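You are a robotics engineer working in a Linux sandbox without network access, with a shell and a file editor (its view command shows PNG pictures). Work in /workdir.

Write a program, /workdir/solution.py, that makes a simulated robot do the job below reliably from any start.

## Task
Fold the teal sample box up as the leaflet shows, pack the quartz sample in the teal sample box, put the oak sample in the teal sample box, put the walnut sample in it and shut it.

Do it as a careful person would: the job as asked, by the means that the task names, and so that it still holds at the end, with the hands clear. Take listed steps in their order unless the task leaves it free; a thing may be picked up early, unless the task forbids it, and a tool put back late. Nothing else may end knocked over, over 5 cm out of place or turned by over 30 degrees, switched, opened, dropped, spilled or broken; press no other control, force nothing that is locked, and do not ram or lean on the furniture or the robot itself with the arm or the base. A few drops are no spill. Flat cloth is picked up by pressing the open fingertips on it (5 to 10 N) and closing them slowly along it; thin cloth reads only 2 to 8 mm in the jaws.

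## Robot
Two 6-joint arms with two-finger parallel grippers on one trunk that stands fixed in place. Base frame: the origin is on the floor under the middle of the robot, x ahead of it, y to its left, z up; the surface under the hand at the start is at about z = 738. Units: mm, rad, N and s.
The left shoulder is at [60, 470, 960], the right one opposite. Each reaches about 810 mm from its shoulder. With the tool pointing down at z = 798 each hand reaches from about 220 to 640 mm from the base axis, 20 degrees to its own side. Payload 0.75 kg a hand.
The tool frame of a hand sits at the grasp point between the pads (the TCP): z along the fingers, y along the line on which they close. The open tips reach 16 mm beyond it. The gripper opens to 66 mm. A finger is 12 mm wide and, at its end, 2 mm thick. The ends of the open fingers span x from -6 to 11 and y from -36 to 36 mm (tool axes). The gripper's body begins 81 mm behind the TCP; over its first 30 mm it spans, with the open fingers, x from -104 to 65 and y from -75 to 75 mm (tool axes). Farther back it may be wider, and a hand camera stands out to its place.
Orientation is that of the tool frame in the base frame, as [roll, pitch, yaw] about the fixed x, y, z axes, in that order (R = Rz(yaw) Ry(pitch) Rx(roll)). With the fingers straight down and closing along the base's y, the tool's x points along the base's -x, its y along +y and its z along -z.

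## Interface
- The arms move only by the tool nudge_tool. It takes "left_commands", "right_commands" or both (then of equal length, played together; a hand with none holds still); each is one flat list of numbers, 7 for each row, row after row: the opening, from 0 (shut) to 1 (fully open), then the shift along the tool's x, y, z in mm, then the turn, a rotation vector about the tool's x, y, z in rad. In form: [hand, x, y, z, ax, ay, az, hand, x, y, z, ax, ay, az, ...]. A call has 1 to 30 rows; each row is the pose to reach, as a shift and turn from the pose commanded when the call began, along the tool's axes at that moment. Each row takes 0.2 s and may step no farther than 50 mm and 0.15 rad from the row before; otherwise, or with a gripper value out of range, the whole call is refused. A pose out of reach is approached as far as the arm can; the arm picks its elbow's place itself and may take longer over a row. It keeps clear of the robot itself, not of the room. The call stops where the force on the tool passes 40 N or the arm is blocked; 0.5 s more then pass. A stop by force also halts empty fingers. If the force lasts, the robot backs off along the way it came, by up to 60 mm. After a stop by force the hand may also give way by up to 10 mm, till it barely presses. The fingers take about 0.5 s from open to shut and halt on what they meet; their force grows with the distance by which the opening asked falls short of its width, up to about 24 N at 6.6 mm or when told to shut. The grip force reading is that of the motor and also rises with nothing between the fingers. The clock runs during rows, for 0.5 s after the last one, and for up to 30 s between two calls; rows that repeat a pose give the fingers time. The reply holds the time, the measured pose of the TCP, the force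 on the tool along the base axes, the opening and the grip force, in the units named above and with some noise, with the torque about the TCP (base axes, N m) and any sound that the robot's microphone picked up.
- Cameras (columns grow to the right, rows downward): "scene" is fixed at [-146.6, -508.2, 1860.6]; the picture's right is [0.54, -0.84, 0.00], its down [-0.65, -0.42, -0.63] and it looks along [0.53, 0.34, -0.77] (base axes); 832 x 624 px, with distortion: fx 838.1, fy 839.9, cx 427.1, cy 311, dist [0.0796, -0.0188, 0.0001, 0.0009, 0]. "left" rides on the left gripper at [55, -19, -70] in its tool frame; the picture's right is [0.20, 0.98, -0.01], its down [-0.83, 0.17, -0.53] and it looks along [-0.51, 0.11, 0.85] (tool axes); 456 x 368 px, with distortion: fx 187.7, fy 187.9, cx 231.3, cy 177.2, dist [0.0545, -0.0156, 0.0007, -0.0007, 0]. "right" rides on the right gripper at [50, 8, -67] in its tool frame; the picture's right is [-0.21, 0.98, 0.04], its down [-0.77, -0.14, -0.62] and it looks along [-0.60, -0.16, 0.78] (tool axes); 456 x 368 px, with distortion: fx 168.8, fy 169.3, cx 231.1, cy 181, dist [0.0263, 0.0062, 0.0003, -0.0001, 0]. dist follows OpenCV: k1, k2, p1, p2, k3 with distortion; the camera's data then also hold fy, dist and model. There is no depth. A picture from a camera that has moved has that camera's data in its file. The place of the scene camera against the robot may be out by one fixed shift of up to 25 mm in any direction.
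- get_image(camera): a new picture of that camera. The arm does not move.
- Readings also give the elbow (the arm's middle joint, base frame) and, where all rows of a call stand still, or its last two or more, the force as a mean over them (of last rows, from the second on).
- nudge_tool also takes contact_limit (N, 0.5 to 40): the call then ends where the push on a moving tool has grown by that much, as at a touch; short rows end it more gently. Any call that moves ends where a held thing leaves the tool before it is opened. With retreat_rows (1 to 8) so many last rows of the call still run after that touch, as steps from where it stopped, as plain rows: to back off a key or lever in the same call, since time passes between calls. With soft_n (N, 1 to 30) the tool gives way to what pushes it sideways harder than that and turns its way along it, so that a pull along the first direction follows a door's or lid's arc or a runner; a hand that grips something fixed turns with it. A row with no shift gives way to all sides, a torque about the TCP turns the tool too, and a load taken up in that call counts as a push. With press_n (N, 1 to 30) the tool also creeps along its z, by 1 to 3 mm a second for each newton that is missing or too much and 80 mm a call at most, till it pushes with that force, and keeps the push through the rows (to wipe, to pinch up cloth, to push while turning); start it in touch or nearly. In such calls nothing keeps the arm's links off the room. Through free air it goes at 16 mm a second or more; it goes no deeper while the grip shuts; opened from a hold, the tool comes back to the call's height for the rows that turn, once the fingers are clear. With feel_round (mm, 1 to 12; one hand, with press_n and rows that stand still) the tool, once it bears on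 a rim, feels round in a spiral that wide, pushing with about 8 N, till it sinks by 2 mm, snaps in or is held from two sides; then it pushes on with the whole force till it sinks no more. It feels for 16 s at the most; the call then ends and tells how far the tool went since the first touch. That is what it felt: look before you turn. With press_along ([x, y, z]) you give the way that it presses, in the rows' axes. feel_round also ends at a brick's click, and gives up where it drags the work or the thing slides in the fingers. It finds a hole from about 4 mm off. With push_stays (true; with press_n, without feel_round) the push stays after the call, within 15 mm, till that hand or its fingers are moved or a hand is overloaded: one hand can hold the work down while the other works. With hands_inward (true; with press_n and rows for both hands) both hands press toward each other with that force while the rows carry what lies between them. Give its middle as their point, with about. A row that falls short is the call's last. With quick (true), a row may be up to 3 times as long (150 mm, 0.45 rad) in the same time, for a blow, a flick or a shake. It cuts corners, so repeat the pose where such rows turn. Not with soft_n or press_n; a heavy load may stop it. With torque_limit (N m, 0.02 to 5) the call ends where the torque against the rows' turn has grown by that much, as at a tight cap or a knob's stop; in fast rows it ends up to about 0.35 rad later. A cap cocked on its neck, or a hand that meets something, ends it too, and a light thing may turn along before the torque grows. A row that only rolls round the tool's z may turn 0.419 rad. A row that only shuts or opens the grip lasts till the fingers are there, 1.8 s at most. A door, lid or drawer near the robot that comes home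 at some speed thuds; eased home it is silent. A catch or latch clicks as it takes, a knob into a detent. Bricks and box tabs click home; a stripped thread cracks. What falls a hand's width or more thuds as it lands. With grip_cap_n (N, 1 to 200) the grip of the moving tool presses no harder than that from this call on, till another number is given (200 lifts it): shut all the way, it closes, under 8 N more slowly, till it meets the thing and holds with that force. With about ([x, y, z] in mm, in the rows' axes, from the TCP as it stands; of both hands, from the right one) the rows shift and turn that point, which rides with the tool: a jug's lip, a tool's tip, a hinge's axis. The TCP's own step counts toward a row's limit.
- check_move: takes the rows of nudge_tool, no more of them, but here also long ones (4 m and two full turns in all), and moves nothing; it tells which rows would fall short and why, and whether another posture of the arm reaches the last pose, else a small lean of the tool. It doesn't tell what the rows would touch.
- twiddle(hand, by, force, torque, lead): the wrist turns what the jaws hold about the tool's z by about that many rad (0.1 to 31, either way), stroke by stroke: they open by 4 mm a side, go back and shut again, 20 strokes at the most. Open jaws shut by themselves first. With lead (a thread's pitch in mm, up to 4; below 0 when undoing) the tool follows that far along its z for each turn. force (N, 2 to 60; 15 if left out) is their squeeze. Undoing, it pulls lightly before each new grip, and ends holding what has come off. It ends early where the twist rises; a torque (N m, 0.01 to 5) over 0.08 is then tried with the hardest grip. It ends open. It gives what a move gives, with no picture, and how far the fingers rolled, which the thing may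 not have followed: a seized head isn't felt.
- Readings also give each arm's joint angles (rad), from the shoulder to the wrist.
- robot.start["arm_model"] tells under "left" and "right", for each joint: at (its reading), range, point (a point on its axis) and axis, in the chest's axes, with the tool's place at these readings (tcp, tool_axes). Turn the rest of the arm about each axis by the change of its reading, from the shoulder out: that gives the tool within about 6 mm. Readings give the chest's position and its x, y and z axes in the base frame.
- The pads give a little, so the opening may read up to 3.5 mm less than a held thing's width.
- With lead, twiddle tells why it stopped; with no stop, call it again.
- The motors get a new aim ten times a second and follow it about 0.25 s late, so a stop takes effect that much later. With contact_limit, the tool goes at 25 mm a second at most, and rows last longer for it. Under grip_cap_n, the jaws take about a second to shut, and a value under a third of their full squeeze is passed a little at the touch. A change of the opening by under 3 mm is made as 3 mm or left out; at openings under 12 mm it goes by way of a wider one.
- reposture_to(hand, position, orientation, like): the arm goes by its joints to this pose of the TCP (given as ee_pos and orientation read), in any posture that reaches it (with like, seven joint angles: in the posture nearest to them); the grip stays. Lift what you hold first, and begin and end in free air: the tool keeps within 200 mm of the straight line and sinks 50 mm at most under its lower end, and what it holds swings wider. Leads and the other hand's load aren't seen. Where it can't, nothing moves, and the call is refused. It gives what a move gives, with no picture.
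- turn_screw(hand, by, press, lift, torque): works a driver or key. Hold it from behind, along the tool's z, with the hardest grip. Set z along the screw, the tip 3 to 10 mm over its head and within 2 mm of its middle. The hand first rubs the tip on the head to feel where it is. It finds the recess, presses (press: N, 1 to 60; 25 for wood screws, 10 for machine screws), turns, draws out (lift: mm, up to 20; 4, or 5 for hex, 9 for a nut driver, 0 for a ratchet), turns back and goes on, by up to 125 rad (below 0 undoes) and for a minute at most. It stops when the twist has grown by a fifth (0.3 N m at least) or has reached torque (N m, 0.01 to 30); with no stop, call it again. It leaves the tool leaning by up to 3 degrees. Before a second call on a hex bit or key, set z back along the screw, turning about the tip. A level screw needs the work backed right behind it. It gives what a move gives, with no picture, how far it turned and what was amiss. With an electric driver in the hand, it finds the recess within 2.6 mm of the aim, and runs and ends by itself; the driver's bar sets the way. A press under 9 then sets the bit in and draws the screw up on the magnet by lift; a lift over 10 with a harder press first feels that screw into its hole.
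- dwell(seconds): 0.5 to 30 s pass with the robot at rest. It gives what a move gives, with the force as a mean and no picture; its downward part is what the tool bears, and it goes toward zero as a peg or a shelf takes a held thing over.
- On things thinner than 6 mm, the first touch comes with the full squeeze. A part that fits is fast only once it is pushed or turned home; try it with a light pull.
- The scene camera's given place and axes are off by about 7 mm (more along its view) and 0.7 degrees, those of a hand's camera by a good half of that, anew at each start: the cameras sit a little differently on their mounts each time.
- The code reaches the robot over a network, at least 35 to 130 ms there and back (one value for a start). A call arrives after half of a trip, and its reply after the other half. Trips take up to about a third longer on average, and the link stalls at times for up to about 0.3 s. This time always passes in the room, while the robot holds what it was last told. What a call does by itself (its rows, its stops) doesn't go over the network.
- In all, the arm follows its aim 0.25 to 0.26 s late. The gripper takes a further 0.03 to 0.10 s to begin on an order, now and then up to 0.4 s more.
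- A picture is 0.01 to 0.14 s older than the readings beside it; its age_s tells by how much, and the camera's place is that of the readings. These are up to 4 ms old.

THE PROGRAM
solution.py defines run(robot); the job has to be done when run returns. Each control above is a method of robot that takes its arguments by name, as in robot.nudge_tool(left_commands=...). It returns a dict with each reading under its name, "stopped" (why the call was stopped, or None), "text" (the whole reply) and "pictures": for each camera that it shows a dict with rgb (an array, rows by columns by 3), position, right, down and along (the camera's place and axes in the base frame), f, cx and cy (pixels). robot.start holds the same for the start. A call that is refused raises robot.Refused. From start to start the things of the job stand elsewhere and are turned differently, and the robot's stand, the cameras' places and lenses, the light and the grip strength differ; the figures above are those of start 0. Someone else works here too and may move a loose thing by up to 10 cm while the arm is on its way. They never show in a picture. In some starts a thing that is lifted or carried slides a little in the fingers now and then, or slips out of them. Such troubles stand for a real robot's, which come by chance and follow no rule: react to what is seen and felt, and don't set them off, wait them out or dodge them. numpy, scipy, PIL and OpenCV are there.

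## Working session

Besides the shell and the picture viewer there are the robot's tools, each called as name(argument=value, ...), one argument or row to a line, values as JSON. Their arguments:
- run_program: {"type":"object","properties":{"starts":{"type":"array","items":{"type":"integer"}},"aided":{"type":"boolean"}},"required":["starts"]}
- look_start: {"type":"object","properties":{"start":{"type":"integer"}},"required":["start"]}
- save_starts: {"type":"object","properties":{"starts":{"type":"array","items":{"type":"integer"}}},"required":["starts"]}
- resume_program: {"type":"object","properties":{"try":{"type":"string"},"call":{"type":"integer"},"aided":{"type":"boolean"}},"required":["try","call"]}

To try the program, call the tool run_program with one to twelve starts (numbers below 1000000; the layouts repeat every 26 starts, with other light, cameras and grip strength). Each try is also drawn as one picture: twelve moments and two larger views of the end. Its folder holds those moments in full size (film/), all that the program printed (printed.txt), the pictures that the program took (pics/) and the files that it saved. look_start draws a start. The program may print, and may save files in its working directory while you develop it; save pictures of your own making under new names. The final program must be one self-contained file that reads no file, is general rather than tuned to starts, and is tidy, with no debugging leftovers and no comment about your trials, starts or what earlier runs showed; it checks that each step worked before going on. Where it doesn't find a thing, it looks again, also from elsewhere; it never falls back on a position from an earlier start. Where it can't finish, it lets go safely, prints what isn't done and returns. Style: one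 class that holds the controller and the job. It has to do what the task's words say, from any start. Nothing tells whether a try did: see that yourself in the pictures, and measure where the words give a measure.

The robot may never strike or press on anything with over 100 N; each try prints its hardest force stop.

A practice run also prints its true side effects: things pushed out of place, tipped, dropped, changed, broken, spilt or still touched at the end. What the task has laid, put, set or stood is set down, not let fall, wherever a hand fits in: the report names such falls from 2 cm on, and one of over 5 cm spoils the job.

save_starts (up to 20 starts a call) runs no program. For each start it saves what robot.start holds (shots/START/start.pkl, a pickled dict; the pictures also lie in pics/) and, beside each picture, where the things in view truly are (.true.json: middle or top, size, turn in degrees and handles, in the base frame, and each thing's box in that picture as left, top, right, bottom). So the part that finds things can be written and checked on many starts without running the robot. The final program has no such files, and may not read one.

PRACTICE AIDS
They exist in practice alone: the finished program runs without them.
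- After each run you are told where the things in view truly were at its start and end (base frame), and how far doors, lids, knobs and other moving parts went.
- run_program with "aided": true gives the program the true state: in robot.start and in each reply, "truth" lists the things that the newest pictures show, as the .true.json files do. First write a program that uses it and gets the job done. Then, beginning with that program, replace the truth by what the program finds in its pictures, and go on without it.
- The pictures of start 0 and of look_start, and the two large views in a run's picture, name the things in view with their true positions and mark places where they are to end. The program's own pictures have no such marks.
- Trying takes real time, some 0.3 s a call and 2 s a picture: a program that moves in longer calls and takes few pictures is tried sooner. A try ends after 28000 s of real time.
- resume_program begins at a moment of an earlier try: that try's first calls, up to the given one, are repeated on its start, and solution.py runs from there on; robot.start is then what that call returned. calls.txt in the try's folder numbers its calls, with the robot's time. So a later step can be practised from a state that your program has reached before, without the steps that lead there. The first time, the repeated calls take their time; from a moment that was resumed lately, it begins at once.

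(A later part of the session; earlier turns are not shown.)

View /workdir/pics/a.png

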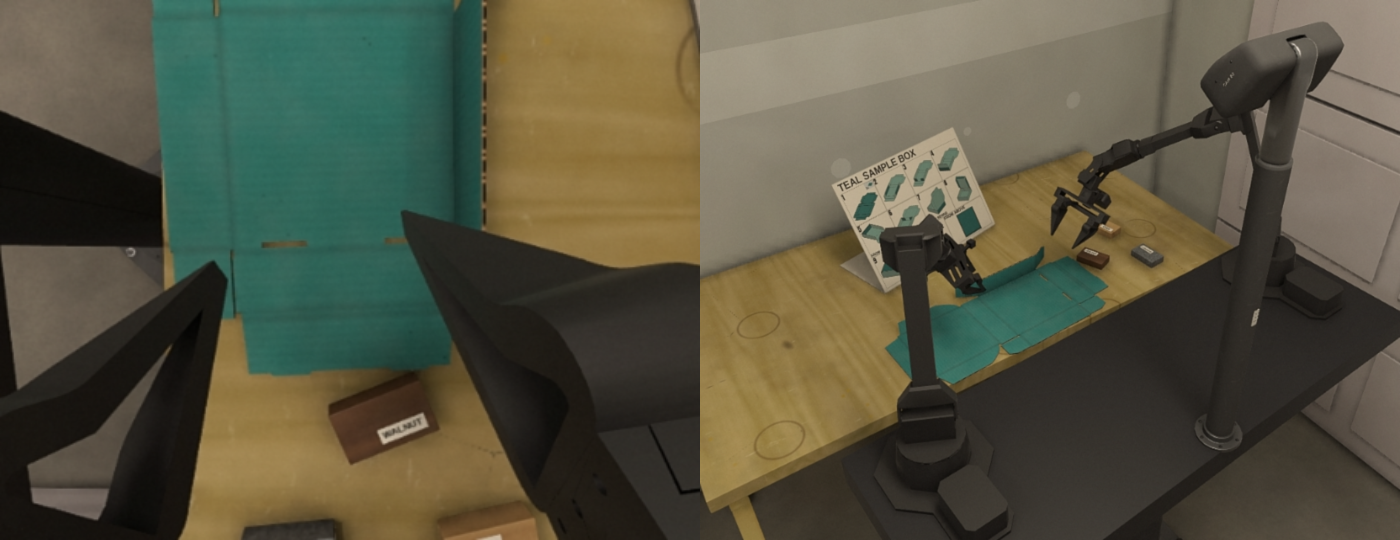

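```bash
cd /workdir && ls && wc -l *.py && cat job.py
```

```text
__pycache__
cam.py
chain.py
dev.py
dev0.py
job.py
job_064.py
job_old.py
kin.py
motion.py
pics
runs
shots
sight.py
solution.py
start0
tools
v.sh
va.sh
vf.sh
   22 cam.py
    7 chain.py
   72 dev.py
   25 dev0.py
  213 job.py
  164 job_064.py
   73 job_old.py
   47 kin.py
  163 motion.py
  125 sight.py
    7 solution.py
  918 total
from sight import *
WORK=(419.,0.)
AHEAD,LEFT,UP=np.eye(3)
CREASE=230.
POKES={'Rs':('right',-60,(-.23,.62,-.75),(0,.6,-.8),(-55,-48),19),'Ls':('right',5,(.22,.25,-.95),(0,.25,-1),(45,18),14),'fw':('right',0,(.15,.25,-.95),(0,.3,-.95),(0,50),9),
 'Rw':('left',212,(-.24,-.4,-.9),(0,-.35,-.95),(-45,195),15),'Lw':('right',212,(.22,.35,-.92),(0,.35,-.95),(40,222),14),'flap':('left',0,(.3,-.24,-.92),(.2,0,-1),(0,170),14)}
class Job(Sight):
    def reachable(s,h,p,yaz,least=0):
        """pose with the tip at p, tilted away from the shoulder no more than the reach asks"""
        d=p-SHOULDER[h]; r=np.hypot(*d[:2]); az=np.degrees(np.arctan2(d[1],d[0]))
        return pose(orient(az,max(least,np.degrees(np.arcsin(np.clip((r-555)/215,0,.8)))),yaz),p)
    def drag(s,target):
        up=lambda z:pose(None,[0,0,z]); spots={}
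        far=lambda h,p:max(np.linalg.norm((app(B,p)-SHOULDER[h])[:2]) for B in (s.box,target))
        for h in HANDS:
            p=np.array([0,(-125 if s.fold['Rs']<20 else -55) if h=='right' else 250,1.5]); p[0]=np.clip(330-app(s.box,p)[0],-25,70)
            if far(h,p)<690: spots[h]=p
        if len(spots)<2:
            p=np.array([0,65,1.5]); spots={min(HANDS,key=lambda h:far(h,p)):p}
        for h in HANDS: s.jaw[h]=0.
        on=lambda h,u,z=0:up(z)@s.reachable(h,app(blend(s.box,target,u),spots[h]),90+20*SIDE[h])
        s.swing(**{h:on(h,0,70) if h in spots else pose(orient(0,0,90+20*SIDE[h]),[300,-300*SIDE[h],950]) for h in HANDS})
        s.path(speed=100,**{h:on(h,0) for h in spots})
        for h in spots: s.force[h]=-13*UP
        s.path(hold=2,**{h:on(h,0) for h in spots}); end={h:(on(h,1)+s.tip(h)-s.goal(h))[:3,3] for h in spots}
        short=lambda h:(end[h]-s.tip(h)[:3,3])*[1,1,0]
        for h in spots: s.force[h]=-13*UP+3*short(h)/(np.linalg.norm(short(h))+4)
        s.path(speed=80,**{h:[on(h,u) for u in (.25,.5,.75,1)] for h in spots})
        for k in range(6):
            if max(np.linalg.norm(short(h)) for h in spots)<3: break
            for h in spots: s.force[h]=s.force[h]+3*short(h)/(np.linalg.norm(short(h))+7)
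            s.path(hold=1,**{h:on(h,1) for h in spots})
        for h in spots: s.force[h]=np.zeros(3)
        s.path(hold=2,**{h:on(h,1) for h in spots})
        s.path(speed=150,**{h:on(h,1,130) for h in spots})
        for h in HANDS: s.jaw[h]=66.
    def centre_blank(s):
        for k in range(4):
            target=pose(None,[*WORK,s.box[2,3]]); D=inv(target)@s.box
            if k and abs(D[0,3])<7 and abs(D[1,3])<12 and abs(D[1,0])<.035: break
            s.drag(target); views=s.overview(); s.box=s.rough(views)[0]; s.locate(views)
        return s.survey(views)
    def spot(s,h,p,yaz=None):
        """nearly upright shut fingers with their end at p (box frame)"""
        T=s.reachable(h,app(s.box,p),90+20*SIDE[h] if yaz is None else yaz)
        return lift(T,4.5*abs(T[2,0]))
    def press(s,h,T,force=20):
        s.path(speed=120,**{h:lift(T,12)}); s.path(**{h:lift(T,1)}); s.force[h]=-force*UP; s.grip(h,0,4)
    def unpin(s,h):
        G=s.goal(h); s.force[h]=0*UP; s.grip(h,s.jaw[h],4); s.path(speed=150,**{h:[lift(G,z) for z in (3,7,12,110)]})
    def finger(s,p,R,out,jaw=66):
        """hand pose that puts the lowest corner of the open finger on the side 'out' at p (box frame)"""
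        return s.at(np.add(p,[0,0,4.5*abs(R[2,0])]),R,(jaw/2-.4)*np.sign(R[:,1]@out))
    def push(s,h,F):
        F=s.box[:3,:3]@np.array(F,float); s.force[h]=F; o=OTHER[h]
        if s.force[o][2]: s.force[o]=np.r_[-.55*F[:2],s.force[o][2]]
    def both(s,h,P,**kw):
        o=OTHER[h]; s.path(**kw,**{h:P,o:[s.goal(o)]*len(P)})
    def stand_back(s):
        s.jaw={h:66. for h in HANDS}
        s.swing(**{h:s.at([-20,30-125*SIDE[h],150],orient(90*SIDE[h],35,90-75*SIDE[h])) for h in HANDS})
    def inspect(s,*hinges):
        s.stand_back(); s.moved=hinges; s.measure(s.look())
    def lift_edge(s,h,c,out,length,R,push):
        """raise a flat panel by pushing a fingertip's corner against its cut edge; tells whether the corner held"""
        at=lambda a,r,z:s.finger(c+(length+r)*turn(out,UP,a)+z*UP,R,out)
        s.path(speed=120,later=True,**{h:at(0,9,14)}); s.path(speed=25,**{h:[at(0,8,1),at(0,5,-3),at(0,-1,-3)]})
        for F in (.6*push,push): s.push(h,-F*out); s.both(h,[at(0,-1,-3)],hold=2)
        lag=s.lag(h)@s.box[:3,:3]; r,z=-1-lag@out,-3-lag[2]; radial=3*unit((s.goal(h)[:3,3]-SHOULDER[h])*[1,1,0])@s.box[:3,:3]
        s.push(h,-push*out+1.5*UP+radial); s.both(h,[at(0,r,z+1)],speed=max(z+4,abs(r+1),1)/2.2,gentle=True,rate=.13,later=True)
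        for a,speed in ((6,.2),(16,.3),(32,.4)):
            s.push(h,-push*out+180/length*UP+radial); s.both(h,[at(a,r,z)],speed=length*speed,rate=.1,later=a<32)
        good=s.lag(h)@s.box[:3,:3]@out<10+length/15; s.say('   >',good,s.seen.get(s.tag))
        s.push(h,0*UP); s.both(h,[at(a,r,z+6*(not good)) for r in (3,12,25)],rate=7)
        return good
    def fold_flat(s,name,h,along,z0,z1,pin,push,most):
        """fold a panel that lies on the table up and far over, so that it stays upright"""
        _,c,out,P=PANELS[name]; out=np.array([*out,0.]); edge=abs(np.cross(out,UP)); c=np.array([*c,0.])+along*edge; o=OTHER[h]; way=lambda a:turn(out,UP,a); s.tag=name
        links={'fw':51,'wt':7,'iw':50} if name=='fw' else {name:(np.array(P)@out[:2]).max()-c@out}
        chord=sum(l*way(a) for l,a in zip(links.values(),np.cumsum([s.fold[n] for n in links])))
        length=np.linalg.norm(chord); a=np.degrees(np.arctan2(chord[2],chord@out)); bend=CREASE/length
        low=-edge*np.sign(edge@z0); hand=lambda a:facing(unit(z0)+min(a/80,1)*(unit(z1)-unit(z0)),low)
        def at(a,extra=0):
            R=hand(a); d=unit(unit(edge*(R[:,2]@edge)-R[:,2])+.07*out); E=c+length*way(a)-1.5*way(a+90)
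            return s.finger(E+extra*out-(d*min(12,(E[2]+1)/d[2]) if d@way(a+90)>0 else 12*way(a)),R,out)
        s.finger_y[h]=32.6*np.sign(hand(0)[:,1]@out); s.jaw={h:66.,o:0.}; P=s.pin_pose(o,pin); s.swing(**{o:lift(P,80),h:lift(at(a,8),70)}); s.press(o,P,22)
        poke=facing(edge*np.clip(edge@z0/-z0[2],-.55,.55)-.11*out-UP,low-.15*out)
        if chord[2]>10 or s.lift_edge(h,c,out,length,poke,push):
            a=max(a,9); s.path(speed=120,**{h:lift(at(a,10),12)}); s.path(speed=30,**{h:[at(a,10),at(a,-2)]})
            s.push(h,-5*out); s.both(h,[at(a,-2)],hold=1)
            for b in np.linspace(a,most,int((most-a)/35)+2)[1:]:
                s.push(h,bend*way(b+80)-4*out*(b<70)); s.both(h,[at(x,-2*(b<70)) for x in np.linspace(a,b,5)[1:]]); a=b
            for k in range(3*(most>140)):
                s.bear(h,s.box[:3,:3]@way(a+90),16); s.grip(h,66,2)
            s.push(h,0*UP); s.both(h,[at(x) for x in np.linspace(most,.4*most,7)[1:]])
        s.path(speed=120,**{h:lift(s.goal(h),70)}); s.finger_y[h]=0.; s.unpin(o)
    def pin_pose(s,h,p):
        return s.at([*p,4],facing([-.2*np.sign(p[0]-20),.45*SIDE[h],-1],[0,SIDE[h],0]))
    def lag(s,h):
        p=[0,s.finger_y[h],0]; return app(s.goal(h),p)-app(s.tip(h),p)
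    def bring(s,x,y):
        for k in range(4):
            target=pose(None,[x,y,s.box[2,3]]); D=inv(target)@s.box
            if abs(D[0,3])<12 and abs(D[1,3])<20 and abs(D[1,0])<.09: return
            s.tag='bring'; s.drag(target); s.inspect()
        raise Halt('box does not slide')
    def bear(s,h,n,most):
        """raise the push along n (base frame) by what the tip's lag asks"""
        J=jac(h,s.want[h]+s.off[h],TIP[:3,3]+[0,s.finger_y[h],0])[:3]; lag=s.lag(h)@n
        s.force[h]=n*np.clip(np.linalg.norm(s.force[h])+lag/((n@J)**2/STIFF*1e-3).sum(),0,most)
    def fold_ear(s,name,most):
        side,c,out,_=PANELS[name]; k=PANELS[side][2][0]; out=np.array([*out,0.]); h='left' if out[1]>0 else 'right'; o=OTHER[h]; s.tag=name
        c=np.array([k*91.5,c[1],28]); way=lambda a:turn(out,-k*AHEAD,a)
        at=lambda a:s.spot(h,c+40*way(a)-12*way(a+90),90)
        G=s.at([k*91.5,-out[1]*25,28],facing([0,out[1]*(.6 if k>0 else .3),-1],[0,SIDE[o],0]))
        s.jaw={h:0.,o:50.}; a=s.fold[name]-20; s.swing(**{o:lift(G,60),h:lift(at(a),60)}); s.path(speed=100,**{o:G,h:at(a)})
        s.grip(o,0,1); s.force[o]=-8*UP; s.grip(o,0,2)
        s.path(**{h:[at(x) for x in np.linspace(a,most,12)[1:]]},hold=3)
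        s.path(**{h:[at(x) for x in np.linspace(most,70,6)[1:]]})
        s.force[o]=0*UP; s.grip(o,0,2); s.grip(o,50,1); s.path(speed=120,**{g:lift(s.goal(g),70) for g in HANDS})
    def roll_front(s,r=21):
        h,o='right','left'; s.tag='roll'; hand=lambda lean:facing(turn(-UP,LEFT,lean),-AHEAD)
        at=lambda p,lean,w=40:s.at(p+35*AHEAD,hand(lean),w/2); foot=-96.5*LEFT; top=foot+LEFT+51*UP; brow=top+6*LEFT; way=lambda a:turn(-LEFT,UP,a)
        a=s.fold['fw']-15; P=s.pin_pose(o,(15,50)); s.jaw={h:40.,o:0.}; start=foot+(58+r)*way(a)
        s.swing(**{o:lift(P,80),h:at(start+[0,-50,90],35)}); s.press(o,P)
        s.path(speed=120,**{h:[at(start-50*LEFT,35),at(start,35)]})
        s.push(h,3*LEFT); s.both(h,[at(foot+(58+r)*way(b)-3*way(b+90),35) for b in np.linspace(a,92,5)[1:]])
        for b,F in ((120,(0,5,-4)),(145,(0,3.5,-7)),(147,(0,-1,-7)),(155,(0,-2,-9)),(168,(0,-2,-10)),(180,(0,-2,-10))):
            s.push(h,F); s.both(h,[at(top+(7+r)*way(b)-2.5*way(b+90),35-(b-90)/7)],speed=20,rate=2)
        for b,lean,r in ((15,22,21),(30,18,22),(45,12,26),(60,4,34),(69,-6,44)):
            p=brow+r*way(180+b)-1.5*way(b+270); w=(p[1]+98)/np.cos(np.radians(lean))+2+7*(lean<0)
            s.push(h,11*way(b+260)*UP-2*LEFT*(1-b/45)); s.both(h,[at(p,lean,w)],speed=30,jaw={h:w})
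        s.push(h,0*UP); s.both(h,[at([0,-88,9],-6,0)],jaw={h:0},hold=3)
        for k in range(4):
            for lean in (8,-8): s.both(h,[at([0,-93+lean/3,9],lean,0)],speed=30)
            if s.last[h+'_gripper_width']<14: break
        s.both(h,[s.at([35,-93,10],facing([-.22,0,-1],-AHEAD))]); s.grip(h,13,3); s.unpin(o)
        T=s.at([-72,-92,54],facing([.3,-.4,-.87],AHEAD)); s.swing(left=pose(None,[0,60,60])@T); s.path(left=[lift(T,15),T])
        for F in (10,18,23,23):
            s.force[o]=-F*UP; s.path(left=lift(T,-2),hold=2)
            if F>10 and s.clicks<2: s.grip(h,0,3); s.grip(h,13,3)
        s.unpin(o); s.grip(h,40); s.path(speed=120,**{h:lift(s.goal(h),100)})
    def let_go(s):
        for h in HANDS: s.force[h]=0*UP; s.finger_y[h]=0.; s.jaw[h]=max(s.jaw[h],25.)
        try: s.play({h:[s.want[h]]*3 for h in HANDS},rate=99)
        except Halt: pass
        for h in HANDS:
            rise=s.box[2,3]+140-s.goal(h)[2,3]
            try: s.path(**{h:[lift(s.goal(h),z) for z in (2,4,max(rise,5))]})
            except Halt: pass
        s.resync()
    def attempt(s,hinges,step,*args):
        try: step(*args)
        except Halt as e: s.say('   HALT',e); s.let_go()
        s.inspect(*hinges)
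    def crease(s,name,most,aim,least,place):
        """fold a panel far enough over that it springs back to about the angle aim"""
        full=0
        for push in (1,.9,1.1,.8,1,.7,1.15,.9,1.1,1):
            s.bring(*place)
            if name in POKES: s.attempt([name],s.fold_flat,name,*POKES[name][:-1],push*POKES[name][-1],most)
            else: s.attempt([name],s.fold_ear,name,most)
            if s.fold[name]>.7*aim:
                full+=1; most=min(most+1.3*(aim-s.fold[name]),185)
                if s.fold[name]>(aim-4 if full<3 else least): return
        raise Halt(f'{name} does not fold')
    def fold_box(s):
        s.crease('Rs',183,90,75,WORK); s.crease('Ls',168,90,75,WORK); s.mark()
        s.crease('Rfe',168,90,80,WORK); s.crease('Lfe',173,90,80,WORK)
        s.mark(); s.crease('fw',110,45,35,WORK); s.mark()
        s.attempt(['fw','wt','iw'],s.roll_front); s.mark()
        if s.fold['iw']+s.fold['wt']<165: raise Halt('front')
        for n in ('Rbe','Lbe'): s.crease(n,170,91,78,WORK)
        s.mark()
        for n in ('Rw','Lw'): s.crease(n,162,92,82,(415,-105))
        s.mark(); s.crease('flap',110,57,48,(415,-105)); s.mark()
        s.attempt(['bw','lid'],s.lift_lid); s.attempt(['bw','lid'],s.raise_back); s.mark()
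    def on_lid(s,wall,lid,r,off=2):
        return 96.6*LEFT+51*turn(LEFT,UP,wall)+r*turn(LEFT,UP,wall+lid)+off*turn(LEFT,UP,wall+lid-90)
    def lift_lid(s):
        """bend the back wall up by the lid's near wing, so that the fingers fit under the lid"""
        h,o='left','right'; s.tag='lift'; P=s.pin_pose(o,(-30,0)); b,l=s.fold['bw'],s.fold['lid']
        at=lambda b,l:s.at(s.on_lid(b,l,75,-18)-85*AHEAD,facing([0,(b+l)/170,-1],LEFT))
        s.jaw={h:40.,o:0.}; s.swing(**{o:lift(P,90),h:lift(at(b,l),70)}); s.press(o,P,18); s.path(speed=100,**{h:at(b,l)}); s.grip(h,0,1)
        s.path(**{h:[at(a,l+3) for a in np.linspace(b,66,7)[1:]]}); s.path(**{h:[at(a,l) for a in (52,38,24)]})
        s.grip(h,40,1); s.path(speed=120,**{h:lift(s.goal(h),80)}); s.unpin(o)
    def behind(s,p,tilt):
        return s.at(p,facing(turn(-UP,-LEFT,tilt),LEFT))
    def stand_lid(s,pin):
        h,o='left','right'; start=s.on_lid(s.fold['bw'],s.fold['lid'],183)-[0,15,22]; tilt=min(70,45+.42*start[2]); s.jaw={h:50.,o:0.}
        s.path(speed=150,left=lift(s.goal(h),110)); s.swing(**{o:lift(pin,70),h:s.behind([0,380,240],tilt)}); s.press(o,pin,14)
        s.path(speed=120,left=[s.behind([0,380,start[2]],tilt),s.behind(start,tilt)])
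        for c in ((45,20,150),(60,20,130),(75,22,100),(90,22,70)): s.path(left=s.behind(s.on_lid(*c),70))
    def raise_back(s):
        s.tag='bw'; s.stand_lid(s.at([0,-25,3],facing([.1,.45,-1],-AHEAD)))
        s.path(speed=100,left=[s.behind(p,70) for p in ((0,200,90),(0,340,120),(0,340,260),(0,200,280))]); s.unpin('right')
    def shut_lid(s,r=70):
        h,o='left','right'; s.tag='shut'; horn=lambda lean,y,z:s.at([0,y,z],facing(turn(-UP,LEFT,lean),-AHEAD)); s.stand_lid(horn(60,-82,55)); s.mark()
        def lower(*angles):
            for a in angles:
                s.force[h]=s.box[:3,:3]@(-2*LEFT+3*turn(-LEFT,-UP,a)); s.path(speed=30,left=s.behind(s.on_lid(90,a,r),70-(a-22)*.35))
        lower(35,50,62)
        s.force[o]=s.box[:3,:3]@[0,-1,-8]
        for lean in (48,36,24): s.path(speed=30,right=horn(lean,-82,48+lean/9))
        lower(70,77,84)
        s.force[o]=s.force[h]=0*UP; s.path(left=s.tip(h),right=s.goal(o),hold=2); s.path(right=[horn(30,-88,62),horn(40,-110,90)])
        s.path(right=[horn(40,-70,100),horn(40,-70,60)],left=[s.goal(h),lift(s.goal(h),40)])
        s.path(speed=15,right=horn(40,-70,51)); s.unpin(h); s.unpin(o)
def facing(z,edge):
    """fingers along z, their inner faces along the direction edge"""
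    z=unit(z); c=unit(np.cross(z,edge)); return np.c_[np.cross(c,z),c,z]
def lift(T,z): return pose(None,[0,0,z])@T
def turn(a,b,deg): return np.cos(np.radians(deg))*a+np.sin(np.radians(deg))*b
```

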